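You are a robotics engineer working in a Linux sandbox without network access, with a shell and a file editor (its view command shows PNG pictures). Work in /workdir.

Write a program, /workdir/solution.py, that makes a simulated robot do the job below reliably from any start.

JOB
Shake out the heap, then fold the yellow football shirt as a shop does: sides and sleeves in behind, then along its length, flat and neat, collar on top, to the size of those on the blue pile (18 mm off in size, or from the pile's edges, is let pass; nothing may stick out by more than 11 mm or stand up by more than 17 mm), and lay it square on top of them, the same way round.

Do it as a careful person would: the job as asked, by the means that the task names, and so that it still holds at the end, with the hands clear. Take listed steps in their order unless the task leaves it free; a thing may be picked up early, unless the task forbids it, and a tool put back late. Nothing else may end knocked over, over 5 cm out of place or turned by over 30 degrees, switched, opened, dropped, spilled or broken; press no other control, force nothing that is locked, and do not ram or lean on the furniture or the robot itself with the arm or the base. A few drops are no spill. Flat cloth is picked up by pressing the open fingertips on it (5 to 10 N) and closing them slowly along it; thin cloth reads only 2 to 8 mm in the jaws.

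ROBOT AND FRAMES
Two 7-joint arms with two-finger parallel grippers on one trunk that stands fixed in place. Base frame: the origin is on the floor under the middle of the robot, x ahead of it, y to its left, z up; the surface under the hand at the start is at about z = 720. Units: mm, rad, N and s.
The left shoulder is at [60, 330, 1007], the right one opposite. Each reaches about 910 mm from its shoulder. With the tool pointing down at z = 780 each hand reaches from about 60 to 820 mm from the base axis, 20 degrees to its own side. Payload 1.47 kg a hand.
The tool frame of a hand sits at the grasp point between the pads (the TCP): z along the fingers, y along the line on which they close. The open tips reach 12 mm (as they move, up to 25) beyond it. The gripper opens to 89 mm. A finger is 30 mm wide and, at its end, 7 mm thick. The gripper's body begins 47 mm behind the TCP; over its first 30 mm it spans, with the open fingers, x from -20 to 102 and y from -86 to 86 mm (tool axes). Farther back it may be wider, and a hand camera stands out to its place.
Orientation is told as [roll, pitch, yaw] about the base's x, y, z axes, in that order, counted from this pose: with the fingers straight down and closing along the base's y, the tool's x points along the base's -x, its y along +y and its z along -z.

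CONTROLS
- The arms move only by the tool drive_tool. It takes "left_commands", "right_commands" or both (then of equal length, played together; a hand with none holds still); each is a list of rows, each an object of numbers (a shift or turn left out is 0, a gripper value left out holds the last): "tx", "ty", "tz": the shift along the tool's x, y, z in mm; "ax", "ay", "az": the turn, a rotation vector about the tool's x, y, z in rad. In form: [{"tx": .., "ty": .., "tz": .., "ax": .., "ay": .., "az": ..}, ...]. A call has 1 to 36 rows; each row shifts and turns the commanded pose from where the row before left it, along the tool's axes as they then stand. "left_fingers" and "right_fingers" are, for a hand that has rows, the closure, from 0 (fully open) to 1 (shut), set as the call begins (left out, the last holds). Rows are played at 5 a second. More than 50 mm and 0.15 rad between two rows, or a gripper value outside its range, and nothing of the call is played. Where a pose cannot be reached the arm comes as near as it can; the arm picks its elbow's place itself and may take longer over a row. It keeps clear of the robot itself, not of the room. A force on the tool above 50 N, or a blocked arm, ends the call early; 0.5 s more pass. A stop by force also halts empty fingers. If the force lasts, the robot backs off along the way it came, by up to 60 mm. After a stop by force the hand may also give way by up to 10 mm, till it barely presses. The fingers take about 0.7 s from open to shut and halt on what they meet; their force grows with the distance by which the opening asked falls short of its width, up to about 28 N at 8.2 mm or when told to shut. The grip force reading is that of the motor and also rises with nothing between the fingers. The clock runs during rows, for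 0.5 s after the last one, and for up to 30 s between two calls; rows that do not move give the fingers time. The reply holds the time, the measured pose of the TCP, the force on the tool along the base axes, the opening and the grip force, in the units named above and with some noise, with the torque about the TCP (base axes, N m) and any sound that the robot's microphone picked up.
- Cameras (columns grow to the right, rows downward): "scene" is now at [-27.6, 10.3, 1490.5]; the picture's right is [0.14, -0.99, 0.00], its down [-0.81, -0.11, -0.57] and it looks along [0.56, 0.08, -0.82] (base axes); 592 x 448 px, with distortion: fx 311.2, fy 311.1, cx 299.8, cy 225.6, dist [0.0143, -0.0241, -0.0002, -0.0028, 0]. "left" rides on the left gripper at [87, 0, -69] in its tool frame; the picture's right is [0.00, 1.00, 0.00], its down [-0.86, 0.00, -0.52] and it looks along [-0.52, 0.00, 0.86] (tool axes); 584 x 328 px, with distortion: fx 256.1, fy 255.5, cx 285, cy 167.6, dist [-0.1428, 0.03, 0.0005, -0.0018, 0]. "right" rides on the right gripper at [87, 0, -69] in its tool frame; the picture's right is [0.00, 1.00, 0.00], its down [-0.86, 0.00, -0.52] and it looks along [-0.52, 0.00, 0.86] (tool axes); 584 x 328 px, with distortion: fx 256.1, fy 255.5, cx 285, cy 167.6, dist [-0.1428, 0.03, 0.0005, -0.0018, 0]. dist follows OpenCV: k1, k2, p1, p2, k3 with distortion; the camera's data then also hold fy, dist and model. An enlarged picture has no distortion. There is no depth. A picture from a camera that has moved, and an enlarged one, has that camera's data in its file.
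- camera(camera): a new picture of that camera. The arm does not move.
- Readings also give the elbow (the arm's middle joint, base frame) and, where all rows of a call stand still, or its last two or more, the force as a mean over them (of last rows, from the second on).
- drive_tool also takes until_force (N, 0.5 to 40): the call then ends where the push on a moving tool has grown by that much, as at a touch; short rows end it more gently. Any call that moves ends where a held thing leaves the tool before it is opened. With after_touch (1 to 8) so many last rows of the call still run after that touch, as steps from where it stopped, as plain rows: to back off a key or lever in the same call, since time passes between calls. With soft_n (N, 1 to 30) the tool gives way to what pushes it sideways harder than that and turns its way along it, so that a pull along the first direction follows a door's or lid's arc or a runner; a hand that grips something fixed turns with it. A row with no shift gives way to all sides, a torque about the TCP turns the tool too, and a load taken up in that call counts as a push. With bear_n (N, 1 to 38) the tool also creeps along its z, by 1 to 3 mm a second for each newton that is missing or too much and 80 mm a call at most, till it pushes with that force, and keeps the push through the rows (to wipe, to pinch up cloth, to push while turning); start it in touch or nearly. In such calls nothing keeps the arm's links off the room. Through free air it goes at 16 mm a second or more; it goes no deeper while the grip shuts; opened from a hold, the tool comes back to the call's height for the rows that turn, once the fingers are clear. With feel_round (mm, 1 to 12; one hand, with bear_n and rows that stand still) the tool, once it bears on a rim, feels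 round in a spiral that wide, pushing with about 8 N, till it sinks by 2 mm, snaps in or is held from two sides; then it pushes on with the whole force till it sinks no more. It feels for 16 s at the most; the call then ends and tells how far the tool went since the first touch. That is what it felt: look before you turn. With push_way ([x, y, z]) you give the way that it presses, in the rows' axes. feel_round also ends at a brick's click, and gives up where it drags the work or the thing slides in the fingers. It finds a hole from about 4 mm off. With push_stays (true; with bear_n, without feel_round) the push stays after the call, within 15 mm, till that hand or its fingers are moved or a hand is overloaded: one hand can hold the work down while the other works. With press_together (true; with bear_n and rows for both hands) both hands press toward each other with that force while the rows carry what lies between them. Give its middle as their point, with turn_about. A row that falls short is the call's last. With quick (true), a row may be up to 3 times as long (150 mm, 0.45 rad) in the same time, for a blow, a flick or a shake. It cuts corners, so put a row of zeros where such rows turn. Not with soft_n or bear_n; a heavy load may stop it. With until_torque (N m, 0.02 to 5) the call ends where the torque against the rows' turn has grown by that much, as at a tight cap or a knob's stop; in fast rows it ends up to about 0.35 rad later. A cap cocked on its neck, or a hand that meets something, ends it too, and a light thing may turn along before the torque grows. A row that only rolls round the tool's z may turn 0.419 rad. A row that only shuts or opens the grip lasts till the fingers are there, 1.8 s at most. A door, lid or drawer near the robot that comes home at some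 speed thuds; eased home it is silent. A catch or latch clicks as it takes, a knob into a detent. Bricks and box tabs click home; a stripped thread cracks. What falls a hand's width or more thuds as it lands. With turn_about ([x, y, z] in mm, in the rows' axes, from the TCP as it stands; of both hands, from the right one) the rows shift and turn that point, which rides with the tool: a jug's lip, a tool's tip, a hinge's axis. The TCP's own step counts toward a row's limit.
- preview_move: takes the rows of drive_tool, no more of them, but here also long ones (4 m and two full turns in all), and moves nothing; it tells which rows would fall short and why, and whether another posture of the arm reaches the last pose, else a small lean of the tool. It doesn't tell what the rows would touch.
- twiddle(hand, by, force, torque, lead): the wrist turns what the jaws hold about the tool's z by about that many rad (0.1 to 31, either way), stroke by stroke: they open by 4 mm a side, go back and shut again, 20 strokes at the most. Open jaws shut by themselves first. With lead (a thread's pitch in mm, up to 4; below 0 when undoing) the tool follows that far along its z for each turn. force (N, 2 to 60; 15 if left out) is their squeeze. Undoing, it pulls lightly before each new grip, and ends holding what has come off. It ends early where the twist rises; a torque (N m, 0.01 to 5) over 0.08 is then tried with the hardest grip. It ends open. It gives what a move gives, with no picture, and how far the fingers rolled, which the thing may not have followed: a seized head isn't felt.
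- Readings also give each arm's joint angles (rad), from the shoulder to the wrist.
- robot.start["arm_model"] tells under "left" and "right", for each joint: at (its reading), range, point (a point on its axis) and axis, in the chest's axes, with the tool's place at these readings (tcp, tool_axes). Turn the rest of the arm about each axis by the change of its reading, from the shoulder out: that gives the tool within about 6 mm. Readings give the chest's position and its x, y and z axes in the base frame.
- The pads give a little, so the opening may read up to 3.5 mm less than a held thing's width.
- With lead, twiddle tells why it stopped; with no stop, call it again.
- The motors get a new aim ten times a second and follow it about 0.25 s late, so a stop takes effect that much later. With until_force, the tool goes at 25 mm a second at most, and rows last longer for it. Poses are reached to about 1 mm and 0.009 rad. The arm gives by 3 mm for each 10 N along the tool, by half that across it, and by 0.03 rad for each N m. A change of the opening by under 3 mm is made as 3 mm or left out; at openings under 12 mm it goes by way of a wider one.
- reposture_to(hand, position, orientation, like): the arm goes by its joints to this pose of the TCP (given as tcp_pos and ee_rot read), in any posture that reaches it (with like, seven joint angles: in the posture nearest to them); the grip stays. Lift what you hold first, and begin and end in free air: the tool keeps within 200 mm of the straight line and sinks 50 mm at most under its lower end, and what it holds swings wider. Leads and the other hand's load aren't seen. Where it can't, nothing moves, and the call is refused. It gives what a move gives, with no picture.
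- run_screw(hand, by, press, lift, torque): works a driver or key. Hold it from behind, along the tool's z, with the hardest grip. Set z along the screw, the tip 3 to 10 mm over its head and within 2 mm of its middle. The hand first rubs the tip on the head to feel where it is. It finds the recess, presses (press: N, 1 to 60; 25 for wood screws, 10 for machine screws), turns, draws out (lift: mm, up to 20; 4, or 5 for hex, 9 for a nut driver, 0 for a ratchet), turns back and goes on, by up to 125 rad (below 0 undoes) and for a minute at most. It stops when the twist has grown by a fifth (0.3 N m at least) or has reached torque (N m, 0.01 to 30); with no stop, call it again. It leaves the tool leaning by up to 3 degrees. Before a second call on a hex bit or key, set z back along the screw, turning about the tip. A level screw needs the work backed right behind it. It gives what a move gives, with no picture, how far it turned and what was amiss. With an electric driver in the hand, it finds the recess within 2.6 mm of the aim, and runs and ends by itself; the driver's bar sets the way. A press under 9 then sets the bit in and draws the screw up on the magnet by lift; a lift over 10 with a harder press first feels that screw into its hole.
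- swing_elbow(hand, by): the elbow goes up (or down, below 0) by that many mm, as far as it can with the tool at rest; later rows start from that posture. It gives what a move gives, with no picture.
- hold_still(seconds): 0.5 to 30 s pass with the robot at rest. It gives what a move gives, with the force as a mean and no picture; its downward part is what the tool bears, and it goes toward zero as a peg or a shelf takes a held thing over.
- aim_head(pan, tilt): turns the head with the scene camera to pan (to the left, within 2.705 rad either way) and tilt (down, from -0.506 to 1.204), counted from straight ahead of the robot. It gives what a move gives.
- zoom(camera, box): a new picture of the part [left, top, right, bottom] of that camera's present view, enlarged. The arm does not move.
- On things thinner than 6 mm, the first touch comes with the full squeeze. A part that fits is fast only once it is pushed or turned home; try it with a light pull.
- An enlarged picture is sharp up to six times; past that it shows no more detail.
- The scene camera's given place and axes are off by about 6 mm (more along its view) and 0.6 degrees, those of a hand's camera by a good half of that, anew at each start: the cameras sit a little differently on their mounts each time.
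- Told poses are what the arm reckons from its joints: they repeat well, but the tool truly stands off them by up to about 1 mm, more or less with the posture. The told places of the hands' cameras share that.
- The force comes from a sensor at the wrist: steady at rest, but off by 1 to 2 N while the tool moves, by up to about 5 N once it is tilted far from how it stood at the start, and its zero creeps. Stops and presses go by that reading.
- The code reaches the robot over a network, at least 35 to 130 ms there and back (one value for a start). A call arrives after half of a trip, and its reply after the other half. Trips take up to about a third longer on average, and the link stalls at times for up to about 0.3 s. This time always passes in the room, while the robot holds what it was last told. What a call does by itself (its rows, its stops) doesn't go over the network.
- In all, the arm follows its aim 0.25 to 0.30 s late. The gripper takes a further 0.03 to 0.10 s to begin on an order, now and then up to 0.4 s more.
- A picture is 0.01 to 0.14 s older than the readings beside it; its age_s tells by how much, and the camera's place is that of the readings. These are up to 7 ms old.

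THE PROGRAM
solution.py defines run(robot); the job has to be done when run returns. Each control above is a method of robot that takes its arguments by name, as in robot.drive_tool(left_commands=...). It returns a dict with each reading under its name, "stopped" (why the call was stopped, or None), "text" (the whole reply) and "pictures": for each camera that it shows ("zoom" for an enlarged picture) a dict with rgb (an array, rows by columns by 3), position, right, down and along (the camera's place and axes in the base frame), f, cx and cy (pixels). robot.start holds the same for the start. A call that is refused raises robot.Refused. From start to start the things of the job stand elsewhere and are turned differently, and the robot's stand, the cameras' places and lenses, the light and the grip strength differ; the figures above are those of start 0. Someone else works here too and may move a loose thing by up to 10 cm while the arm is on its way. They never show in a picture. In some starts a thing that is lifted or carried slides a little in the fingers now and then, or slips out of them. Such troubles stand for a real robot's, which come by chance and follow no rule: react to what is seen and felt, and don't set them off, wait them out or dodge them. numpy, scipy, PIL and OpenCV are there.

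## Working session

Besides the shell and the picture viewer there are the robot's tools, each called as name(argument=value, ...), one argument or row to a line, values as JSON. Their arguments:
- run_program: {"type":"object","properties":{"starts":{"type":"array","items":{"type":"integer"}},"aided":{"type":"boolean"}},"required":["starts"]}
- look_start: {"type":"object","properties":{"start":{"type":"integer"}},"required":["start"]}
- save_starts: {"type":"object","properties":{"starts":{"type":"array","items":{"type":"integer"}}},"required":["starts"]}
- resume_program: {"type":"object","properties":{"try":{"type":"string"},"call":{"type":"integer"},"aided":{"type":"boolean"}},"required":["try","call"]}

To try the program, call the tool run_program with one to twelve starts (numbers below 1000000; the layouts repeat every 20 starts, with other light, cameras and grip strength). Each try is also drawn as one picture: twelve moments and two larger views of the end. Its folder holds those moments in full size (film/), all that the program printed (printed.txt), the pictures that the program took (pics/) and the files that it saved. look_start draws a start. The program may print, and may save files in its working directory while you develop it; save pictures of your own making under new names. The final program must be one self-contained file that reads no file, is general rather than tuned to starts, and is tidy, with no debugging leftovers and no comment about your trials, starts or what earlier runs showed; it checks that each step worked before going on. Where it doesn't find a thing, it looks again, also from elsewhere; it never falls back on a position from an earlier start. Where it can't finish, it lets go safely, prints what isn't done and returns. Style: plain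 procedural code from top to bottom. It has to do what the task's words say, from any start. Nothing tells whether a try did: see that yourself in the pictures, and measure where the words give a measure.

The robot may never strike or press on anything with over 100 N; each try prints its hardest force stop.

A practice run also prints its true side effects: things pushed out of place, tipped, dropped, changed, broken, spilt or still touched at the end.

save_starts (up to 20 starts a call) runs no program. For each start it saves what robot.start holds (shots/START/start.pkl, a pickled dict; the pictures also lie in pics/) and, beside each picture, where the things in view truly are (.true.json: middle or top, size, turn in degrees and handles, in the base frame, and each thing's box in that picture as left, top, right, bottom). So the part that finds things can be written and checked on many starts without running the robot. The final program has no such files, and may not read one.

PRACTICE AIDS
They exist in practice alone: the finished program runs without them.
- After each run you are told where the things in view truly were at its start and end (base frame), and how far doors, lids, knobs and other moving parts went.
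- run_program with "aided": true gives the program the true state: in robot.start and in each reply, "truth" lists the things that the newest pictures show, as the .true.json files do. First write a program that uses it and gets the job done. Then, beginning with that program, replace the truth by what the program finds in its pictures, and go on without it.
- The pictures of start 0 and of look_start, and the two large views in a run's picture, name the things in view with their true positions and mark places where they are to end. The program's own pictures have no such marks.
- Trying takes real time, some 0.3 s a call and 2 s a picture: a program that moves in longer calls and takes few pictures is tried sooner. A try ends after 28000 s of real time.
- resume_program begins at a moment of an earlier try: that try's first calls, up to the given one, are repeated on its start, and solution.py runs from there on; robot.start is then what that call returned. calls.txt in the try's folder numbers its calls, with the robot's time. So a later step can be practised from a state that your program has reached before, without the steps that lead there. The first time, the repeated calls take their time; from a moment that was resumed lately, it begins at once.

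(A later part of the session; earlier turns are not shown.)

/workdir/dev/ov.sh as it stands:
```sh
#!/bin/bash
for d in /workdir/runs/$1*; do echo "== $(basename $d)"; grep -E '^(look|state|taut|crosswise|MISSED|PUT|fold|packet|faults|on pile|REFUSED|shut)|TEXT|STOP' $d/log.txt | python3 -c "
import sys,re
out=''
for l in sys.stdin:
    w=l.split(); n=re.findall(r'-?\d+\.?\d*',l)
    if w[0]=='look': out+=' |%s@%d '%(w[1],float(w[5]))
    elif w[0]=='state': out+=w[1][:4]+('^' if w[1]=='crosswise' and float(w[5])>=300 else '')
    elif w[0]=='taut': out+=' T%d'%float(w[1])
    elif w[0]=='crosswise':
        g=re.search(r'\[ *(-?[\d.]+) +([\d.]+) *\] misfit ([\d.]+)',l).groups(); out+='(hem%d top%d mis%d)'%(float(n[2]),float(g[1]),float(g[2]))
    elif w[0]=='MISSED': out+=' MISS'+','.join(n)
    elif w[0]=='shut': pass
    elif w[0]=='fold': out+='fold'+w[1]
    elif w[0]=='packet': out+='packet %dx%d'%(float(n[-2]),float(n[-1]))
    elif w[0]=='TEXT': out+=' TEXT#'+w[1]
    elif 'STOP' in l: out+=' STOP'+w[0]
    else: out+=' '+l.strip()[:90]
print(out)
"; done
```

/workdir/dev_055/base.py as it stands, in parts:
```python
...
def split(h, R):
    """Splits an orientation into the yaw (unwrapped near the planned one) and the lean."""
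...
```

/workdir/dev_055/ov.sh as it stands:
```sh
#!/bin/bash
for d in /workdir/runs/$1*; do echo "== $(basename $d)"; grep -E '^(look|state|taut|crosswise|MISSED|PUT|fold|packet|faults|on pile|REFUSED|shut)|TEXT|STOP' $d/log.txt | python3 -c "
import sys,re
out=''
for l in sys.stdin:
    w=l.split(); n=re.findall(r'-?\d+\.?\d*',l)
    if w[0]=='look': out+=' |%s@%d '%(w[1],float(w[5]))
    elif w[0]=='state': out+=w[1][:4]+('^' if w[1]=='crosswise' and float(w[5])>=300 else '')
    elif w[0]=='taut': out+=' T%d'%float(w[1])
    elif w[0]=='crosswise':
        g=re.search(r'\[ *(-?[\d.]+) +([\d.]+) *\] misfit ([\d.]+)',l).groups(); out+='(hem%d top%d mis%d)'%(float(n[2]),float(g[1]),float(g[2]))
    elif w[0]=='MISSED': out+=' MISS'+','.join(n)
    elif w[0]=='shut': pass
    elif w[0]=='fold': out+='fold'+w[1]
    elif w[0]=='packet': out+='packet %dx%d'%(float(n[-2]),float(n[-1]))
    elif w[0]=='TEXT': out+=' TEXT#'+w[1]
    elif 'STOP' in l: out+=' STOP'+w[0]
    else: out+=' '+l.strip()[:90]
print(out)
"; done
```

run_program(
  starts=[65,69,73,66,67,79,63,74,60,61,70,78],
  aided=true,
)

```text
start 65: the program ran to its end; ended at 665 s after 351 calls; force stops 0; side effects: none; picture: runs/056_start65/film.png
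truly, at the start (base frame, mm): yellow football shirt middle [469.0, 70.0, 755.0], its own corners (two of the hem, then the upper outer ends) [[388.0, 74.0, 722.0], [464.0, 93.0, 721.0], [486.0, -28.0, 721.0], [408.0, 143.0, 723.0]], the middle of its top edge [560.0, 17.0, 721.0], 17% lying open; folded blue shirt middle [530.0, -375.0, 751.0], turned -88.0 degrees; folded blue shirt middle [528.0, -382.0, 730.0], turned -91.0 degrees
truly, at the end (base frame, mm): yellow football shirt middle [412.0, 126.0, 756.0], its own corners (two of the hem, then the upper outer ends) [[433.0, 93.0, 721.0], [428.0, 31.0, 725.0], [434.0, 124.0, 757.0], [481.0, 112.0, 779.0]], the middle of its top edge [515.0, 126.0, 738.0], 17% lying open; folded blue shirt middle [530.0, -375.0, 751.0], turned -88.0 degrees; folded blue shirt middle [528.0, -382.0, 730.0], turned -91.0 degrees
The shirt lies folded on the pile.

start 69: the program crashed; ended at 883 s after 478 calls; force stops 0; side effects: none; picture: runs/056_start69/film.png
truly, at the start (base frame, mm): yellow football shirt middle [469.0, 70.0, 755.0], its own corners (two of the hem, then the upper outer ends) [[388.0, 74.0, 722.0], [464.0, 93.0, 721.0], [486.0, -28.0, 721.0], [408.0, 143.0, 723.0]], the middle of its top edge [560.0, 17.0, 721.0], 17% lying open; folded blue shirt middle [602.0, -393.0, 751.0], turned -86.0 degrees; folded blue shirt middle [602.0, -399.0, 730.0], turned -89.0 degrees
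truly, at the end (base frame, mm): yellow football shirt middle [492.0, 151.0, 729.0], its own corners (two of the hem, then the upper outer ends) [[681.0, -3.0, 722.0], [343.0, -28.0, 732.0], [219.0, 191.0, 734.0], [727.0, 211.0, 734.0]], the middle of its top edge [487.0, 256.0, 722.0], 56% lying open; folded blue shirt middle [592.0, -405.0, 751.0], turned -92.0 degrees
Traceback (most recent call last):
  File "solution.py", line 901, in run
    _run(robot)
    ~~~~^^^^^^^
  File "solution.py", line 798, in run
    if not shake_out():
           ~~~~~~~~~^^
  File "solution.py", line 616, in shake_out
    mask, number = look(state == "crosswise")
                   ~~~~^^^^^^^^^^^^^^^^^^^^^^
  File "solution.py", line 319, in look
    park()
    ~~~~^^
  File "solution.py", line 234, in park
    call("reposture_to", hand=h, like=joints, **pose)
    ~~~~^^^^^^^^^^^^^^^^^^^^^^^^^^^^^^^^^^^^^^^^^^^^^
  File "solution.py", line 50, in call
    dbg_call(name, args, reply)  #DBG
    ~~~~~~~~^^^^^^^^^^^^^^^^^^^
  File "solution.py", line 843, in dbg_call
    if r['time'] - S.setdefault('t0', r['time']) > S.get('limit', 1e9): raise RuntimeError('time')
                                                                        ^^^^^^^^^^^^^^^^^^^^^^^^^^
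RuntimeError: time

start 73: the program ran to its end; ended at 572 s after 321 calls; force stops 0; side effects: none; picture: runs/056_start73/film.png
truly, at the start (base frame, mm): yellow football shirt middle [469.0, 70.0, 755.0], its own corners (two of the hem, then the upper outer ends) [[388.0, 74.0, 722.0], [464.0, 93.0, 721.0], [486.0, -28.0, 721.0], [408.0, 143.0, 723.0]], the middle of its top edge [560.0, 17.0, 721.0], 17% lying open
truly, at the end (base frame, mm): yellow football shirt middle [422.0, 130.0, 757.0], its own corners (two of the hem, then the upper outer ends) [[431.0, 128.0, 721.0], [435.0, 74.0, 721.0], [482.0, 142.0, 741.0], [462.0, 112.0, 782.0]], the middle of its top edge [487.0, 139.0, 728.0], 16% lying open; folded blue shirt middle [560.0, -340.0, 751.0], turned -105.0 degrees; folded blue shirt middle [556.0, -350.0, 730.0], turned -108.0 degrees
The shirt lies folded on the pile.

start 66: the program ran to its end; ended at 594 s after 319 calls; force stops 0; side effects: none; picture: runs/056_start66/film.png
truly, at the start (base frame, mm): yellow football shirt middle [469.0, 70.0, 755.0], its own corners (two of the hem, then the upper outer ends) [[388.0, 74.0, 722.0], [464.0, 93.0, 721.0], [486.0, -28.0, 721.0], [408.0, 143.0, 723.0]], the middle of its top edge [560.0, 17.0, 721.0], 17% lying open; folded blue shirt middle [490.0, -333.0, 751.0], turned -107.0 degrees; folded blue shirt middle [486.0, -342.0, 730.0], turned -109.0 degrees
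truly, at the end (base frame, mm): yellow football shirt middle [412.0, 113.0, 755.0], its own corners (two of the hem, then the upper outer ends) [[441.0, 174.0, 727.0], [372.0, 121.0, 722.0], [439.0, 85.0, 721.0], [434.0, 111.0, 765.0]], the middle of its top edge [505.0, 99.0, 742.0], 16% lying open; folded blue shirt middle [490.0, -333.0, 751.0], turned -107.0 degrees; folded blue shirt middle [486.0, -342.0, 730.0], turned -109.0 degrees
The shirt lies folded on the pile.

start 67: the program ran to its end; ended at 480 s after 271 calls; force stops 0; side effects: none; picture: runs/056_start67/film.png
truly, at the start (base frame, mm): yellow football shirt middle [469.0, 70.0, 755.0], its own corners (two of the hem, then the upper outer ends) [[388.0, 74.0, 722.0], [464.0, 93.0, 721.0], [486.0, -28.0, 721.0], [408.0, 143.0, 723.0]], the middle of its top edge [560.0, 17.0, 721.0], 17% lying open; folded blue shirt middle [478.0, -322.0, 751.0], turned -107.0 degrees; folded blue shirt middle [474.0, -330.0, 730.0], turned -109.0 degrees
truly, at the end (base frame, mm): yellow football shirt middle [424.0, 120.0, 756.0], its own corners (two of the hem, then the upper outer ends) [[448.0, 155.0, 722.0], [447.0, 78.0, 722.0], [491.0, 116.0, 756.0], [452.0, 91.0, 768.0]], the middle of its top edge [502.0, 81.0, 738.0], 17% lying open; folded blue shirt middle [478.0, -322.0, 751.0], turned -107.0 degrees; folded blue shirt middle [474.0, -330.0, 730.0], turned -109.0 degrees
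The shirt lies folded on the pile.

start 79: the program ran to its end; ended at 441 s after 254 calls; force stops 0; side effects: none; picture: runs/056_start79/film.png
truly, at the start (base frame, mm): yellow football shirt middle [451.0, 50.0, 755.0], its own corners (two of the hem, then the upper outer ends) [[532.0, 45.0, 722.0], [456.0, 27.0, 721.0], [434.0, 148.0, 721.0], [512.0, -23.0, 723.0]], the middle of its top edge [360.0, 103.0, 721.0], 17% lying open; folded blue shirt middle [548.0, -313.0, 751.0], turned -95.0 degrees; folded blue shirt middle [545.0, -326.0, 730.0], turned -98.0 degrees
truly, at the end (base frame, mm): yellow football shirt middle [425.0, 119.0, 755.0], its own corners (two of the hem, then the upper outer ends) [[483.0, 173.0, 722.0], [439.0, 142.0, 721.0], [450.0, 128.0, 724.0], [461.0, 108.0, 780.0]], the middle of its top edge [538.0, 85.0, 741.0], 17% lying open; folded blue shirt middle [548.0, -313.0, 751.0], turned -95.0 degrees; folded blue shirt middle [545.0, -326.0, 730.0], turned -98.0 degrees
The shirt lies folded on the pile.

start 63: the program ran to its end; ended at 816 s after 452 calls; force stops 0; side effects: none; picture: runs/056_start63/film.png
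truly, at the start (base frame, mm): yellow football shirt middle [469.0, 70.0, 755.0], its own corners (two of the hem, then the upper outer ends) [[388.0, 74.0, 722.0], [464.0, 93.0, 721.0], [486.0, -28.0, 721.0], [408.0, 143.0, 723.0]], the middle of its top edge [560.0, 17.0, 721.0], 17% lying open; folded blue shirt middle [458.0, -282.0, 751.0], turned -118.0 degrees; folded blue shirt middle [453.0, -283.0, 730.0], turned -121.0 degrees
truly, at the end (base frame, mm): yellow football shirt middle [425.0, 122.0, 756.0], its own corners (two of the hem, then the upper outer ends) [[455.0, 136.0, 726.0], [345.0, 158.0, 722.0], [471.0, 83.0, 721.0], [421.0, 109.0, 773.0]], the middle of its top edge [502.0, 126.0, 722.0], 17% lying open; folded blue shirt middle [458.0, -282.0, 751.0], turned -118.0 degrees; folded blue shirt middle [453.0, -283.0, 730.0], turned -121.0 degrees
The shirt lies folded on the pile.

start 74: the program ran to its end; ended at 481 s after 271 calls; force stops 0; side effects: none; picture: runs/056_start74/film.png
truly, at the start (base frame, mm): yellow football shirt middle [451.0, 50.0, 755.0], its own corners (two of the hem, then the upper outer ends) [[532.0, 45.0, 722.0], [456.0, 27.0, 721.0], [434.0, 148.0, 721.0], [512.0, -23.0, 723.0]], the middle of its top edge [360.0, 103.0, 721.0], 17% lying open; folded blue shirt middle [484.0, -279.0, 751.0], turned -64.0 degrees; folded blue shirt middle [487.0, -286.0, 730.0], turned -66.0 degrees; leaflet middle [869.0, 410.0, 853.0], turned -90.0 degrees
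truly, at the end (base frame, mm): yellow football shirt middle [430.0, 115.0, 756.0], its own corners (two of the hem, then the upper outer ends) [[448.0, 157.0, 725.0], [395.0, 119.0, 721.0], [498.0, 119.0, 721.0], [481.0, 129.0, 770.0]], the middle of its top edge [532.0, 151.0, 737.0], 15% lying open; folded blue shirt middle [484.0, -279.0, 751.0], turned -64.0 degrees; folded blue shirt middle [487.0, -286.0, 730.0], turned -66.0 degrees
The shirt lies folded on the pile.

start 60: the program ran to its end; ended at 505 s after 279 calls; force stops 0; side effects: none; picture: runs/056_start60/film.png
truly, at the start (base frame, mm): yellow football shirt middle [451.0, 50.0, 755.0], its own corners (two of the hem, then the upper outer ends) [[532.0, 45.0, 722.0], [456.0, 27.0, 721.0], [434.0, 148.0, 721.0], [512.0, -23.0, 723.0]], the middle of its top edge [360.0, 103.0, 721.0], 17% lying open; folded blue shirt middle [477.0, -218.0, 751.0], turned -115.0 degrees; folded blue shirt middle [471.0, -220.0, 730.0], turned -118.0 degrees
truly, at the end (base frame, mm): yellow football shirt middle [423.0, 131.0, 760.0], its own corners (two of the hem, then the upper outer ends) [[450.0, 138.0, 724.0], [392.0, 69.0, 722.0], [489.0, 134.0, 774.0], [448.0, 117.0, 779.0]], the middle of its top edge [510.0, 105.0, 735.0], 15% lying open; folded blue shirt middle [477.0, -218.0, 751.0], turned -115.0 degrees; folded blue shirt middle [471.0, -220.0, 730.0], turned -118.0 degrees
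The shirt lies folded on the pile.

start 61: the program ran to its end; ended at 455 s after 259 calls; force stops 0; side effects: none; picture: runs/056_start61/film.png
truly, at the start (base frame, mm): yellow football shirt middle [451.0, 50.0, 755.0], its own corners (two of the hem, then the upper outer ends) [[532.0, 45.0, 722.0], [456.0, 27.0, 721.0], [434.0, 148.0, 721.0], [512.0, -23.0, 723.0]], the middle of its top edge [360.0, 103.0, 721.0], 17% lying open; folded blue shirt middle [509.0, -215.0, 751.0], turned -93.0 degrees; folded blue shirt middle [506.0, -226.0, 730.0], turned -95.0 degrees
truly, at the end (base frame, mm): yellow football shirt middle [429.0, 120.0, 758.0], its own corners (two of the hem, then the upper outer ends) [[453.0, 134.0, 722.0], [357.0, 95.0, 721.0], [460.0, 130.0, 731.0], [470.0, 130.0, 773.0]], the middle of its top edge [498.0, 120.0, 736.0], 15% lying open; folded blue shirt middle [509.0, -215.0, 751.0], turned -93.0 degrees; folded blue shirt middle [506.0, -226.0, 730.0], turned -95.0 degrees
The shirt lies folded on the pile.

start 70: the program crashed; ended at 884 s after 484 calls; force stops 0; side effects: none; picture: runs/056_start70/film.png
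truly, at the start (base frame, mm): yellow football shirt middle [469.0, 70.0, 755.0], its own corners (two of the hem, then the upper outer ends) [[388.0, 75.0, 722.0], [464.0, 93.0, 721.0], [486.0, -28.0, 721.0], [408.0, 143.0, 723.0]], the middle of its top edge [560.0, 17.0, 721.0], 17% lying open; folded blue shirt middle [485.0, -308.0, 751.0], turned -83.0 degrees; folded blue shirt middle [487.0, -311.0, 730.0], turned -85.0 degrees
truly, at the end (base frame, mm): yellow football shirt middle [463.0, 350.0, 752.0], its own corners (two of the hem, then the upper outer ends) [[449.0, 269.0, 780.0], [405.0, 261.0, 726.0], [594.0, 365.0, 722.0], [361.0, 320.0, 728.0]], the middle of its top edge [448.0, 396.0, 722.0], 21% lying open; folded blue shirt middle [485.0, -308.0, 751.0], turned -83.0 degrees; folded blue shirt middle [487.0, -311.0, 730.0], turned -85.0 degrees; leaflet middle [882.0, 410.0, 853.0], turned -87.0 degrees
Traceback (most recent call last):
  File "solution.py", line 901, in run
    _run(robot)
    ~~~~^^^^^^^
  File "solution.py", line 798, in run
    if not shake_out():
           ~~~~~~~~~^^
  File "solution.py", line 616, in shake_out
    mask, number = look(state == "crosswise")
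                   ~~~~^^^^^^^^^^^^^^^^^^^^^^
  File "solution.py", line 319, in look
    park()
    ~~~~^^
  File "solution.py", line 234, in park
    call("reposture_to", hand=h, like=joints, **pose)
    ~~~~^^^^^^^^^^^^^^^^^^^^^^^^^^^^^^^^^^^^^^^^^^^^^
  File "solution.py", line 50, in call
    dbg_call(name, args, reply)  #DBG
    ~~~~~~~~^^^^^^^^^^^^^^^^^^^
  File "solution.py", line 843, in dbg_call
    if r['time'] - S.setdefault('t0', r['time']) > S.get('limit', 1e9): raise RuntimeError('time')
                                                                        ^^^^^^^^^^^^^^^^^^^^^^^^^^
RuntimeError: time

start 78: the program ran to its end; ended at 455 s after 271 calls; force stops 0; side effects: none; picture: runs/056_start78/film.png
truly, at the start (base frame, mm): yellow football shirt middle [451.0, 50.0, 755.0], its own corners (two of the hem, then the upper outer ends) [[532.0, 45.0, 722.0], [456.0, 27.0, 721.0], [434.0, 148.0, 721.0], [512.0, -23.0, 723.0]], the middle of its top edge [360.0, 103.0, 721.0], 17% lying open; folded blue shirt middle [454.0, -230.0, 751.0], turned -95.0 degrees; folded blue shirt middle [451.0, -243.0, 730.0], turned -98.0 degrees
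truly, at the end (base frame, mm): yellow football shirt middle [429.0, 124.0, 757.0], its own corners (two of the hem, then the upper outer ends) [[424.0, 159.0, 724.0], [409.0, 69.0, 721.0], [491.0, 158.0, 721.0], [455.0, 113.0, 777.0]], the middle of its top edge [531.0, 113.0, 733.0], 16% lying open; folded blue shirt middle [454.0, -230.0, 751.0], turned -95.0 degrees; folded blue shirt middle [451.0, -243.0, 730.0], turned -98.0 degrees
The shirt lies folded on the pile.
```

```bash
cd /workdir/dev; ./ov.sh 056; python3 judge.py 056
```

```text
== 056_start60
 |1@6 heap |2@34 lift |3@59 draw T558 |4@96 away T524 |5@143 cros^(hem-66 top335 mis73) T564 |6@180 away T546 |7@229 cros(hem-54 top343 mis65) MISS0.0,4.3 |8@255 cros(hem-54 top343 mis66) MISS0.0,4.3 |9@280 cros(hem-54 top344 mis65) |10@304 cros(hem-53 top477 mis16) |11@307 fold1 MISS2.3,0.7 |12@327 fold1 |13@356 fold-1 |14@380  |15@414 packet 211x243 on pile [  3.23  -4.21   9.56 -13.24] bulge [5.13 3.04] strays -99.0 faults [] STOP#262 |16@497 
== 056_start61
 |1@7 heap |2@32 lift |3@56 draw T551 |4@98 away T564 |5@142 cros^(hem-20 top292 mis90) T564 |6@184 away T558 |7@229 cros(hem-40 top340 mis66) |8@255 cros(hem-37 top475 mis14) |9@259 fold1 MISS2.0,0.0 |10@280 fold1 |11@303 fold-1 |12@328  |13@364 packet 210x241 on pile [ 14.76 -14.99  14.06 -11.7 ] bulge [2.71 8.08] strays -99.0 faults [] STOP#242 |14@448 
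== 056_start63
 |1@6 heap |2@37 lift |3@60 draw T564 |4@98 away TEXT#54 MISS33.5,33.5 TEXT#56 |5@113 away TEXT#61 MISS33.5,33.5 TEXT#63 |6@127 away TEXT#68 MISS33.5,33.5 TEXT#70 |7@140 away |8@169 draw T538 |9@207 away |10@237 draw T564 |11@271 away |12@299 draw T564 |13@337 away T523 |14@383 cros(hem-40 top322 mis78) MISS0.0,6.8 |15@409 cros(hem-40 top323 mis79) |16@433 cros(hem0 top444 mis24) T564 |17@469 away T545 |18@514 cros(hem-46 top336 mis70) |19@538 cros(hem-44 top471 mis20) T564 |20@576 away T550 |21@616 cros(hem-36 top336 mis68) |22@642 cros(hem-34 top471 mis18) |23@645 fold1 |24@669 fold-1 |25@694  |26@727 packet 224x250 on pile [ 7.47  5.63 -1.57  0.06] bulge [8.14 1.65] strays -99.0 faults [] STOP#435 |27@809 
== 056_start65
 |1@7 heap |2@32 lift |3@59 draw MISS0.0,4.4 |4@81 draw MISS0.0,7.2 |5@104 draw |6@130 draw T491 |7@175 away |8@204 draw T564 |9@245 away T522 |10@292 cros(hem-40 top324 mis77) MISS0.0,2.1 |11@315 cros(hem-38 top326 mis75) MISS0.0,3.2 |12@341 cros(hem-37 top326 mis75) MISS0.0,2.1 |13@363 cros(hem-38 top330 mis72) T564 |14@404 away T533 |15@454 cros(hem-45 top332 mis70) |16@482 cros(hem-45 top473 mis12) |17@487 fold1 |18@510 fold-1 |19@536  |20@570 packet 211x247 on pile [16.58 -8.89 -2.87 12.69] bulge [2.83 8.18] strays -99.0 faults [] STOP#334 |21@657 
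== 056_start66
 |1@7 heap |2@35 lift |3@67 draw T556 |4@110 away |5@142 draw T564 |6@183 away |7@208 draw T550 |8@245 away T533 |9@287 cros^(hem-13 top285 mis93) T552 |10@325 away T546 |11@375 cros(hem-42 top342 mis65) |12@404 cros(hem-41 top479 mis14) |13@408 fold1 REFUSED it found no way there; nothing moved |14@433 fold-1 |15@461  |16@498 packet 203x253 on pile [-4.91 -7.22 -9.48  7.89] bulge [1.3  3.11] strays -99.0 faults [] STOP#301 |17@586 
== 056_start67
 |1@7 heap |2@33 lift |3@59 draw T493 |4@101 away |5@127 draw T558 |6@169 away |7@192 draw T564 |8@231 away T550 |9@272 cros(hem-49 top345 mis65) |10@297 cros(hem-48 top473 mis12) |11@301 fold1 |12@326 fold-1 |13@353  |14@385 packet 203x250 on pile [  9.84 -12.8    8.43 -14.81] bulge [4.26 8.38] strays -99.0 faults [] STOP#254 |15@472 
== 056_start69
 |1@7 heap |2@36 lift |3@67 draw T564 |4@105 away |5@131 draw T545 |6@167 away T558 |7@206 cros(hem5 top258 mis104) T564 |8@242 away T543 |9@283 cros(hem-27 top311 mis83) MISS0.0,6.0 |10@309 cros(hem-23 top312 mis83) MISS0.8,4.3 |11@332 cros(hem-23 top310 mis84) |12@356 cros(hem-20 top473 mis10) |13@360 fold1 REFUSED it found no way there; nothing moved |14@386 fold-1 |15@411  |16@446 packet 226x256 TEXT#253 TEXT#257 PUT DOWN [7.6, 6.5] [([ 731.74, -315.71, 1007.68]), ([ 744.38, -456.69, 1000.79])] TEXT#258 |17@484  STOP#269 |18@514 heap |19@543 lift |20@567 draw T535 |21@605 away |22@633 draw T490 |23@671 away |24@697 draw T555 |25@736 away T558 |26@779 cros^(hem-1 top268 mis100) T564 |27@820 away T550 |28@865 cros(hem-24 top294 mis90) MISS0.0,3.1
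== 056_start70
 |1@7 heap |2@34 lift |3@57 draw T564 |4@96 away T550 |5@140 cros^(hem-27 top315 mis78) T564 |6@178 away T538 |7@222 cros(hem-46 top344 mis64) MISS0.0,4.1 |8@245 cros(hem-46 top351 mis61) MISS0.0,6.4 |9@268 cros(hem-46 top353 mis60) MISS0.0,2.3 |10@289 cros(hem-46 top365 mis53) T564 |11@329 away T542 |12@370 cros(hem-32 top328 mis72) MISS0.0,4.1 |13@390 cros(hem-31 top334 mis69) MISS0.0,6.1 |14@415 cros(hem-31 top336 mis68) MISS0.0,3.2 |15@437 cros(hem-31 top342 mis65) T564 |16@472 away T550 |17@517 cros(hem-34 top332 mis70) MISS0.0,2.3 |18@537 cros(hem-32 top337 mis68) |19@563 cros(hem-31 top477 mis14) |20@566 fold1 |21@589 fold-1 |22@618  |23@654 packet 205x249 on pile [ -4.7   -2.06 -22.46  19.76] bulge [4.12 2.14] strays -12.638 faults ["its edges aren't those of the pile"] |24@710  STOP#392 |25@740 heap |26@764 lift |27@794 draw T444 |28@827 away |29@851 draw STOP#480 PUT DOWN [2.9, 0.0] [([ 485.,  430., 1167.]), ([ 486.25, -108.29, 1168.1 ])]
== 056_start73
 |1@7 heap |2@32 lift |3@56 draw T558 |4@93 away |5@121 draw TEXT#68 MISS33.9,33.6 TEXT#70 |6@134 draw TEXT#75 MISS33.6,33.6 TEXT#77 |7@148 draw |8@179 draw T563 |9@216 away T544 |10@262 cros^(hem-36 top315 mis78) T564 |11@298 away T525 |12@340 cros(hem-48 top338 mis67) MISS0.0,2.7 |13@360 cros(hem-47 top337 mis68) |14@384 cros(hem-36 top466 mis8) |15@388 fold1 |16@414 fold-1 |17@445  |18@480 packet 201x237 on pile [ 4.32 -8.2   4.86 -4.66] bulge [1.93 9.42] strays -99.0 faults [] STOP#304 |19@564 
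== 056_start74
 |1@7 heap |2@29 lift |3@59 draw T510 |4@91 away |5@116 draw T514 |6@154 away |7@178 draw T557 |8@216 away T550 |9@258 cros(hem-43 top335 mis69) |10@288 cros(hem-42 top471 mis14) |11@291 fold1 |12@317 fold-1 |13@347  |14@382 packet 215x255 on pile [ 4.75  9.22 -5.28  5.46] bulge [4.92 1.79] strays -99.0 faults [] STOP#254 |15@474 
== 056_start78
 |1@7 heap |2@31 lift |3@55 draw T542 |4@87 away T550 |5@129 cros^(hem-7 top290 mis91) STOP#80 MISS2.8,2.8 |6@149 cros^(hem-8 top287 mis91) T564 |7@191 away T531 |8@236 cros(hem-46 top336 mis69) MISS0.0,6.0 |9@259 cros(hem-44 top336 mis69) |10@283 cros(hem-40 top472 mis12) |11@286 fold1 |12@307 fold-1 |13@331  |14@364 packet 215x241 on pile [-1.78  2.37 -4.32  6.14] bulge [2.82 3.24] strays -99.0 faults [] STOP#254 |15@447 
== 056_start79
 |1@6 heap |2@32 lift |3@56 draw T558 |4@91 away T558 |5@131 cros^(hem-17 top294 mis89) T564 |6@169 away T538 |7@212 cros(hem-54 top331 mis73) |8@237 cros(hem-38 top457 mis15) |9@241 fold1 |10@268 fold-1 MISS2.3,0.0 |11@289 fold-1 |12@316  |13@349 packet 222x235 on pile [-1.5   8.28  4.88 -2.96] bulge [2.1  6.34] strays -99.0 faults [] STOP#237 |14@433 
056_start60  217 x 247  turn 1.2 | L -4 R +4 near -11 far +13 | out L 3 R 2 n 3  z med 776 top 784 true 791 | pile est off u 2 v 0 -0.9
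056_start61  213 x 250  turn -1.5 | L -16 R +14 near -11 far +16 | out L 2 R 8 n 3  z med 786 top 799 true 796 | pile est off u 7 v 2 1.4
056_start63  227 x 249  turn 3.5 | L +4 R +6 near +1 far +3 | out L 8 R 3 n 2  z med 784 top 793 true 797 | pile est off u 0 v -5 -1.9
056_start65  221 x 254  turn -4.9 | L -12 R +16 near +10 far -1 | out L 2 R 6 n 2  z med 788 top 799 true 800 | pile est off u 2 v 2 0.4
056_start66  208 x 247  turn -0.8 | L -6 R -2 near +9 far -7 | out L 1 R 6 n 2  z med 780 top 790 true 796 | pile est off u -6 v 1 -0.5
056_start67  215 x 242  turn -2.3 | L -12 R +12 near -14 far +11 | out L 6 R 6 n 2  z med 780 top 788 true 794 | pile est off u -1 v 5 -0.1
056_start70  209 x 241  turn 1.2 | L -2 R -6 near +17 far -21 | out L 4 R 2 n 3  z med 782 top 793 true 796 | pile est off u -1 v -2 0.3
056_start73  209 x 247  turn -4.1 | L -10 R +4 near -5 far +7 | out L 1 R 6 n 2  z med 787 top 800 true 802 | pile est off u 3 v -2 -0.5
056_start74  225 x 246  turn 1.9 | L +6 R +4 near +6 far -5 | out L 3 R 1 n 4  z med 790 top 802 true 796 | pile est off u 1 v 3 0.6
056_start78  216 x 252  turn -1.8 | L +2 R -2 near +7 far +0 | out L 4 R 2 n 4  z med 787 top 799 true 797 | pile est off u 3 v -3 0.2
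056_start79  223 x 254  turn 0.0 | L +8 R -2 near +1 far +8 | out L 3 R 5 n 4  z med 780 top 794 true 801 | pile est off u -2 v -4 -1.2
```

View /tmp/s.png

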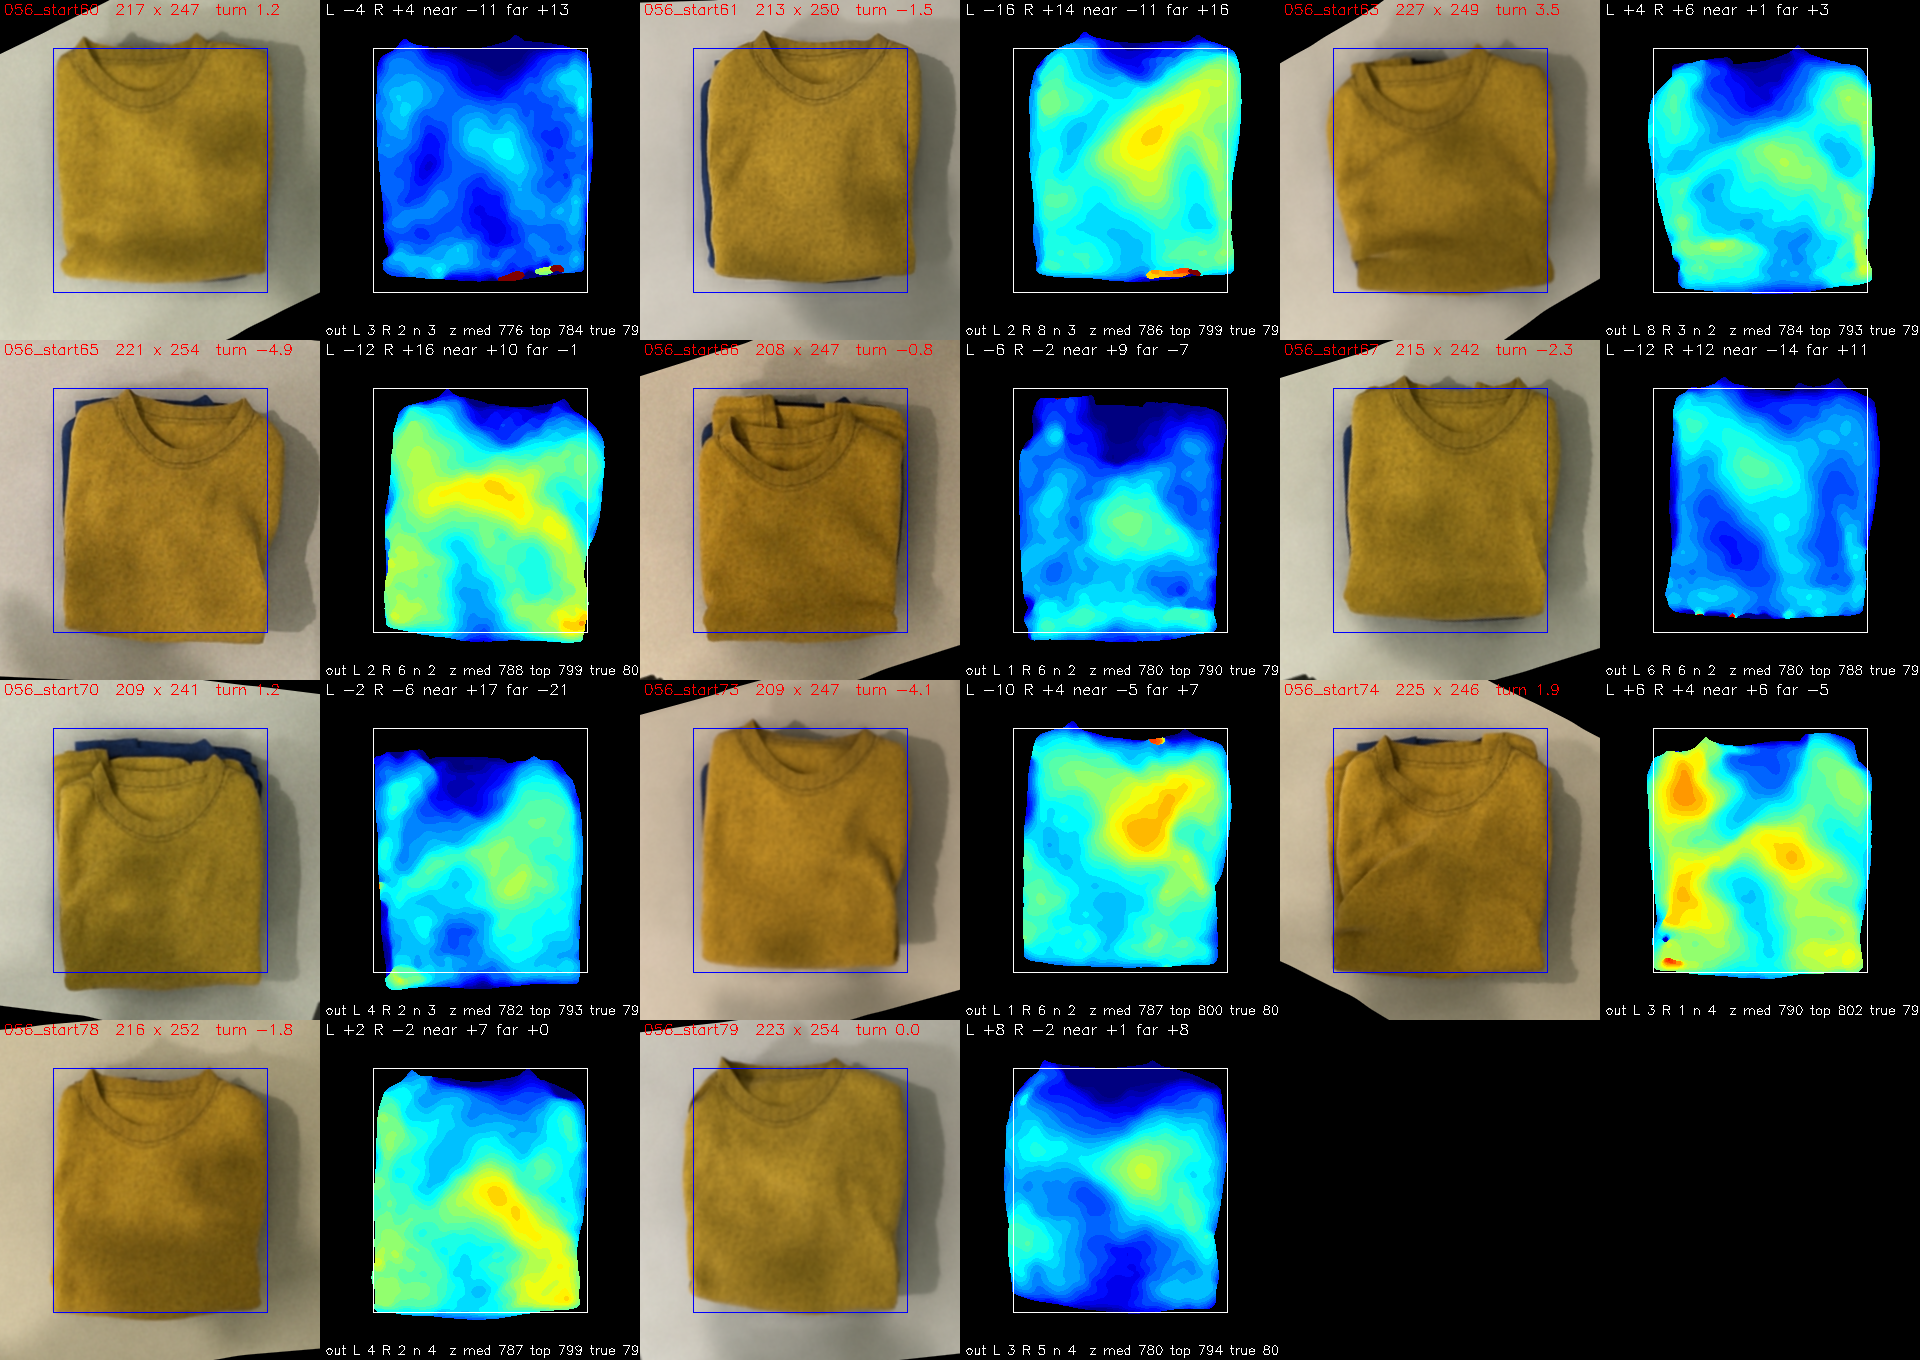

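```bash
cd /workdir/runs; grep -h "STOP" 056_start78/log.txt 056_start70/log.txt 056_start69/log.txt| cut -c1-330; echo; grep -A3 -E "^  #(252|253|254|255|256|257|258) " 056_start69/log.txt | cut -c1-600; echo; grep -A4 -E "^  #(54|56) " 056_start63/log.txt | cut -c1-700; grep -A4 -E "^  #(68|70) " 056_start73/log.txt | cut -c1-700
```

```text
  #80 t=139.1 r=724 drive_tool {'left_commands': 1, 'right_commands': 1} STOP stopped in row 1 (left hand): the arm was blocked (arm near the robot's body); the commanded pose is now the measured one
  #254 t=424.5 r=2785 drive_tool {'right_commands': 4, 'until_force': 3} STOP stopped in row 3 (right hand): the force on the tool changed by as much as was asked; the commanded pose now lies on the row's line, as far along as t
  #392 t=720.3 r=4515 drive_tool {'right_commands': 4, 'until_force': 3} STOP stopped in row 3 (right hand): the force on the tool changed by as much as was asked; the commanded pose now lies on the row's line, as far along as t
  #480 t=876.6 r=5339 drive_tool {'left_commands': 1, 'right_commands': 1} STOP stopped in row 1 (right hand): the held thing left the tool; the commanded pose is now the measured one
  #269 t=495.0 r=3504 drive_tool {'right_commands': 4, 'until_force': 3} STOP stopped in row 4 (right hand): the force on the tool changed by as much as was asked; the commanded pose now lies on the row's line, as far along as t

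  #252 t=460.3 r=3208 drive_tool {'left_commands': 14, 'right_commands': 14} 
        l [544.8, 364.7, 1050.8] [0.003, -0.133, -3.008] F [-0.4, -0.3, -0.6] o 7.9 q [-0.054, 0.14, -0.026, 1.609, 0.014, 1.525, 0.051] e [152.0, 336.1, 1289.9]
        r [397.5, 336.8, 1049.0] [-0.306, 0.267, -3.056] F [0.3, -0.2, 0.1] o 6.5 q [0.948, 0.756, 0.347, 0.887, -0.344, 1.141, 1.114] e [183.8, -126.9, 1185.9]
  #253 t=468.1 r=3333 drive_tool {'left_commands': 36, 'right_commands': 36} 
        l [716.9, -294.1, 1033.8] [1.128, -0.941, -2.139] F [1.2, -7.5, 0.4] o 7.6 q [0.696, 1.349, 0.393, 0.412, 0.311, 0.126, 1.843] e [275.1, 123.9, 1024.0]
        r [738.8, -451.9, 1054.2] [0.199, -0.116, -1.525] F [-1.2, 6.4, 0.9] o 6.5 q [-0.311, 0.656, 0.29, 0.953, -0.265, 1.34, -1.693] e [273.0, -383.2, 1208.3]
        TEXT 253 ['left hand out of reach, approached as far as the arm can: row 36 (row 36: the arm is stretched; short by 6.0 mm and 0.017 rad)']
  #254 t=469.6 r=3362 aim_head {'pan': -0.3, 'tilt': 0.9} 
  #255 camera {'camera': 'scene'}
        truth [[729.0, -338.0, 820.0], [745.0, -459.0, 797.0], [737.0, -383.0, 882.0], [751.0, -409.0, 954.0]] neck [734.0, -381.0, 838.0] open 0.09 top 1052.0
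  #256 zoom {'camera': 'scene', 'box': [273, 114, 389, 202]}
        truth [[729.0, -338.0, 820.0], [745.0, -459.0, 797.0], [737.0, -383.0, 882.0], [751.0, -409.0, 954.0]] neck [733.0, -381.0, 838.0] open 0.09 top 1052.0
  #257 t=470.9 r=3389 drive_tool {'left_commands': 16, 'right_commands': 16} 
        l [717.0, -295.4, 1014.5] [1.112, -0.937, -2.135] F [1.5, -8.4, -0.5] o 7.6 q [0.672, 1.401, 0.532, 0.389, 0.094, 0.12, 1.916] e [275.0, 125.0, 1012.0]
        r [740.0, -454.2, 1026.3] [0.164, -0.106, -1.518] F [-1.1, 7.1, 1.4] o 6.5 q [-0.312, 0.691, 0.286, 0.963, -0.267, 1.332, -1.696] e [279.0, -385.1, 1201.1]
        TEXT 257 ['left hand out of reach, approached as far as the arm can: row 1 (row 1: the arm is stretched; short by 9.0 mm and 0.0 rad)']
--
  #258 t=472.0 r=3408 drive_tool {'left_commands': 29, 'right_commands': 29} 
        l [714.1, -293.9, 1080.2] [1.229, -0.897, -2.173] F [1.4, -7.7, 0.5] o 7.6 q [0.7, 1.323, 0.367, 0.391, 0.017, 0.099, 2.115] e [274.0, 124.9, 1031.1]
        r [736.6, -453.6, 1104.1] [0.309, -0.118, -1.529] F [-0.9, 6.0, 0.2] o 6.5 q [-0.349, 0.552, 0.309, 1.021, -0.236, 1.269, -1.707] e [249.9, -382.0, 1230.1]
        TEXT 258 ['left hand out of reach, approached as far as the arm can: row 2 (row 2: the arm is stretched; short by 10.0 mm and 0.017 rad)']

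  #54 t=103.4 r=561 drive_tool {'left_fingers': 0.62, 'right_fingers': 0.62, 'left_commands': 11, 'right_commands': 11, 'quick': True} 
        l [371.5, 351.1, 886.5] [-0.005, 0.002, -0.595] F [0.0, 0.2, 0.1] o 33.5 q [-0.354, -0.447, 0.286, 2.7, 0.162, 0.883, 2.347] e [-10.9, 287.9, 1293.1]
        r [702.7, -23.6, 894.5] [0.005, 0.004, -1.112] F [-0.1, 0.0, -0.6] o 33.5 q [0.428, 1.19, 0.084, 0.391, -0.075, 1.557, -1.571] e [323.1, -205.1, 1067.0]
        TEXT 54 ['right hand out of reach, approached as far as the arm can: row 10 (row 10: the arm is stretched; short by 15.0 mm and 0.017 rad)']
MISSED [33.5, 33.5]
--
  #56 t=106.0 r=564 drive_tool {'left_commands': 2, 'right_commands': 2} 
        l [371.5, 351.1, 932.2] [-0.005, 0.0, -0.593] F [-0.1, 0.0, -0.1] o 34.1 q [-0.354, -0.525, 0.265, 2.616, 0.157, 1.045, 2.344] e [-32.1, 281.0, 1286.0]
        r [700.2, -23.3, 904.5] [0.005, 0.002, -1.112] F [-0.2, -0.1, 0.1] o 33.5 q [0.428, 1.166, 0.082, 0.408, -0.073, 1.564, -1.569] e [322.0, -206.0, 1073.9]
        TEXT 56 ['right hand out of reach, approached as far as the arm can: row 1 (row 1: the arm is stretched; short by 34.0 mm and 0.0 rad)']
  #57 t=108.7 r=567 reposture_to {'hand': 'right', 'like': [0.3, -0.49, 0, 2.15, 0, 1.47, -1.3], 'position': [(380.0), (-230.0), (1086.0)], 'orientation': [(0.0), (0.0), (-1.570)]} 
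  #68 t=126.0 r=652 drive_tool {'left_fingers': 0.62, 'right_fingers': 0.62, 'left_commands': 12, 'right_commands': 12, 'quick': True} 
        l [395.0, 556.4, 885.2] [-0.002, 0.007, -0.316] F [-0.3, -0.1, -0.4] o 33.9 q [-0.475, -0.099, -0.117, 2.402, -0.021, 0.845, 2.248] e [77.2, 346.1, 1303.8]
        r [570.2, 168.3, 904.1] [-0.009, 0.279, -0.915] F [0.0, -1.0, 1.1] o 33.6 q [0.637, 1.225, 0.248, 0.335, 0.045, 1.581, -1.506] e [288.2, -145.0, 1059.0]
        TEXT 68 ['right hand out of reach, approached as far as the arm can: row 11 (row 11: the arm is stretched; short by 33.0 mm and 0.052 rad)']
MISSED [33.9, 33.6]
--
  #70 t=127.5 r=654 drive_tool {'left_commands': 2, 'right_commands': 2} 
        l [395.7, 555.9, 931.0] [0.001, 0.005, -0.319] F [-0.3, 0.2, -0.3] o 33.9 q [-0.473, -0.173, -0.113, 2.334, -0.028, 0.981, 2.253] e [57.9, 336.0, 1305.1]
        r [570.9, 164.9, 913.2] [-0.009, 0.283, -0.916] F [0.0, -0.5, 0.7] o 33.3 q [0.62, 1.175, 0.258, 0.405, 0.045, 1.566, -1.506] e [287.8, -151.0, 1073.0]
        TEXT 70 ['right hand out of reach, approached as far as the arm can: row 1 (row 1: the arm is stretched; short by 34.0 mm and 0.0 rad)']
  #71 t=130.3 r=657 reposture_to {'hand': 'right', 'like': [0.3, -0.49, 0, 2.15, 0, 1.47, -1.3], 'position': [(380.0), (-230.0), (1086.0)], 'orientation': [(0.0), (0.0), (-1.570)]} 
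```

```bash
cd /workdir/dev; cat pulls.py; python3 pulls.py 056
```

```text
import re,glob,sys
for f in sorted(glob.glob('/workdir/runs/'+sys.argv[1]+'*/log.txt')):
    L=[l for l in open(f) if re.match(r'(look|crosswise|shut|MISSED|taut|fold)',l)]
    for i,l in enumerate(L):
        if l.startswith('crosswise') and i+2<len(L) and L[i+1].startswith('shut') and not L[i+2].startswith('taut'):
            n=re.findall(r'-?\d+\.?\d*',L[i+1]); 
            if len(n)<8: continue
            n=list(map(float,n))
            if abs(n[2]-n[5])>260: continue
            nxt=[x for x in L[i+2:i+5] if x.startswith('crosswise')]
            g=lambda x: re.search(r'\[ *(-?[\d.]+) +([\d.]+) *\] misfit ([\d.]+)',x).groups()
            hem=lambda x: re.findall(r"-?[\d.]+",x)[1:3]
            print(f.split('/')[-2],L[i-1].split()[1],'neck',g(l)[:2],'open',n[:2],'z',n[4],n[7],'y',n[3],n[6],'MISS' if L[i+2].startswith('MISSED') else '', '->',(g(nxt[0])[1:],hem(nxt[0])[1]) if nxt else '')
056_start60 7 neck ('3.11', '343.49') open [0.0, 4.3] z 720.98 721.61 y 247.85 253.78 MISS -> (('343.46', '66.211'), '-54.52')
056_start60 8 neck ('3.4', '343.46') open [0.0, 4.3] z 721.08 721.69 y 242.1 257.92 MISS -> (('344.61', '65.969'), '-54.52')
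056_start60 9 neck ('4.79', '344.61') open [2.0, 4.0] z 721.18 721.11 y 247.4 265.91  -> (('477.7', '16.0'), '-53.41')
056_start61 7 neck ('-1.51', '340.47') open [2.7, 6.5] z 720.9 721.4 y 256.44 264.32  -> (('475.04', '14.142'), '-37.05')
056_start63 14 neck ('-0.92', '322.4') open [0.0, 6.8] z 724.48 721.2 y 234.68 266.28 MISS -> (('323.6', '79.624'), '-40.54')
056_start63 15 neck ('-6.72', '323.6') open [3.2, 2.9] z 725.68 721.39 y 224.22 263.38  -> (('444.39', '24.166'), '0.82')
056_start63 18 neck ('-0.29', '336.29') open [2.3, 3.6] z 722.08 721.4 y 242.62 264.33  -> (('471.66', '20.0'), '-44.37')
056_start63 21 neck ('-0.03', '336.94') open [2.3, 3.2] z 720.49 721.2 y 261.16 267.79  -> (('471.17', '18.439'), '-34.56')
056_start65 10 neck ('19.', '324.1') open [0.0, 2.1] z 719.68 723.8 y 254.3 251.78 MISS -> (('326.27', '75.709'), '-38.12')
056_start65 11 neck ('14.66', '326.27') open [0.0, 3.2] z 719.89 724.19 y 250.27 250.54 MISS -> (('326.84', '75.709'), '-37.89')
056_start65 12 neck ('16.34', '326.84') open [0.0, 2.1] z 719.49 722.09 y 260.52 255.35 MISS -> (('330.12', '72.801'), '-38.16')
056_start65 15 neck ('2.58', '332.18') open [2.5, 4.4] z 720.0 721.5 y 245.17 253.84  -> (('473.05', '12.165'), '-45.89')
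056_start66 11 neck ('6.31', '342.98') open [2.4, 4.9] z 721.09 721.0 y 262.29 266.35  -> (('479.1', '14.142'), '-41.89')
056_start67 9 neck ('2.18', '345.09') open [2.0, 3.2] z 720.38 721.79 y 258.0 264.91  -> (('473.83', '12.165'), '-48.57')
056_start69 9 neck ('6.75', '311.28') open [0.0, 6.0] z 723.8 721.38 y 249.38 262.29 MISS -> (('312.15', '83.522'), '-23.91')
056_start69 10 neck ('8.76', '312.15') open [0.8, 4.3] z 723.8 722.24 y 247.32 257.05 MISS -> (('310.42', '84.758'), '-23.93')
056_start69 11 neck ('5.65', '310.42') open [1.9, 3.6] z 721.79 721.46 y 255.18 271.38  -> (('473.16', '10.770'), '-20.72')
056_start69 28 neck ('-5.41', '294.38') open [0.0, 3.1] z 723.2 721.38 y 229.11 248.85 MISS -> 
056_start70 7 neck ('8.64', '344.94') open [0.0, 4.1] z 720.48 720.89 y 263.72 259.95 MISS -> (('351.82', '61.188'), '-46.63')
056_start70 8 neck ('9.97', '351.82') open [0.0, 6.4] z 720.38 720.98 y 266.32 261.45 MISS -> (('353.87', '60.166'), '-46.59')
056_start70 9 neck ('10.73', '353.87') open [0.0, 2.3] z 719.88 720.88 y 281.42 269.39 MISS -> (('365.92', '53.851'), '-46.86')
056_start70 12 neck ('4.53', '328.9') open [0.0, 4.1] z 721.28 721.11 y 263.22 262.83 MISS -> (('334.69', '69.570'), '-31.59')
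056_start70 13 neck ('6.41', '334.69') open [0.0, 6.1] z 720.9 721.4 y 260.67 262.17 MISS -> (('336.5', '68.731'), '-31.33')
056_start70 14 neck ('5.05', '336.5') open [0.0, 3.2] z 720.29 721.3 y 271.47 271.41 MISS -> (('342.75', '65.145'), '-31.59')
056_start70 17 neck ('5.09', '332.59') open [0.0, 2.3] z 720.78 721.2 y 265.35 265.24 MISS -> (('337.86', '68.0'), '-32.97')
056_start70 18 neck ('3.65', '337.86') open [1.2, 2.0] z 720.79 721.09 y 262.32 264.09  -> (('477.59', '14.422'), '-31.36')
056_start73 12 neck ('6.77', '338.64') open [0.0, 2.7] z 720.99 722.9 y 253.92 250.15 MISS -> (('337.39', '68.264'), '-47.27')
056_start73 13 neck ('3.13', '337.39') open [2.1, 2.7] z 721.27 722.8 y 250.55 248.26  -> (('466.7', '8.0'), '-36.55')
056_start74 9 neck ('3.88', '335.22') open [2.0, 6.0] z 721.18 720.98 y 255.62 262.64  -> (('471.08', '14.142'), '-42.45')
056_start78 8 neck ('10.3', '336.29') open [0.0, 6.0] z 721.09 723.88 y 253.87 253.27 MISS -> (('336.86', '69.050'), '-44.63')
056_start78 9 neck ('7.65', '336.86') open [1.6, 3.2] z 721.08 723.37 y 250.45 252.05  -> (('472.32', '12.649'), '-40.23')
056_start79 7 neck ('-8.82', '331.8') open [2.0, 2.0] z 724.8 721.8 y 232.89 247.61  -> (('457.73', '15.620'), '-38.24')
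```

```bash
cd /workdir/dev; cat > crops2.py <<'E'
import sys
from PIL import Image, ImageDraw
fs=[f'/workdir/runs/056_start{a.split(":")[0]}/m{int(a.split(":")[1]):02d}.png' for a in sys.argv[1:]]
W=Image.new('RGB',(6*320,((len(fs)+5)//6)*900))
for i,f in enumerate(fs):
    im=Image.open(f).crop((660-350,820-765,660-150,820-205)).resize((320,896),Image.LANCZOS)
    ImageDraw.Draw(im).text((3,3),f[-19:],fill=(255,0,0)); W.paste(im,((i%6)*320,(i//6)*900))
W.save('/tmp/s.png')
E
python3 crops2.py 60:7 60:8 60:9 61:7 66:11 67:9 70:7 70:8 70:9 65:10 65:11 65:12
```

```text
(no output)
```

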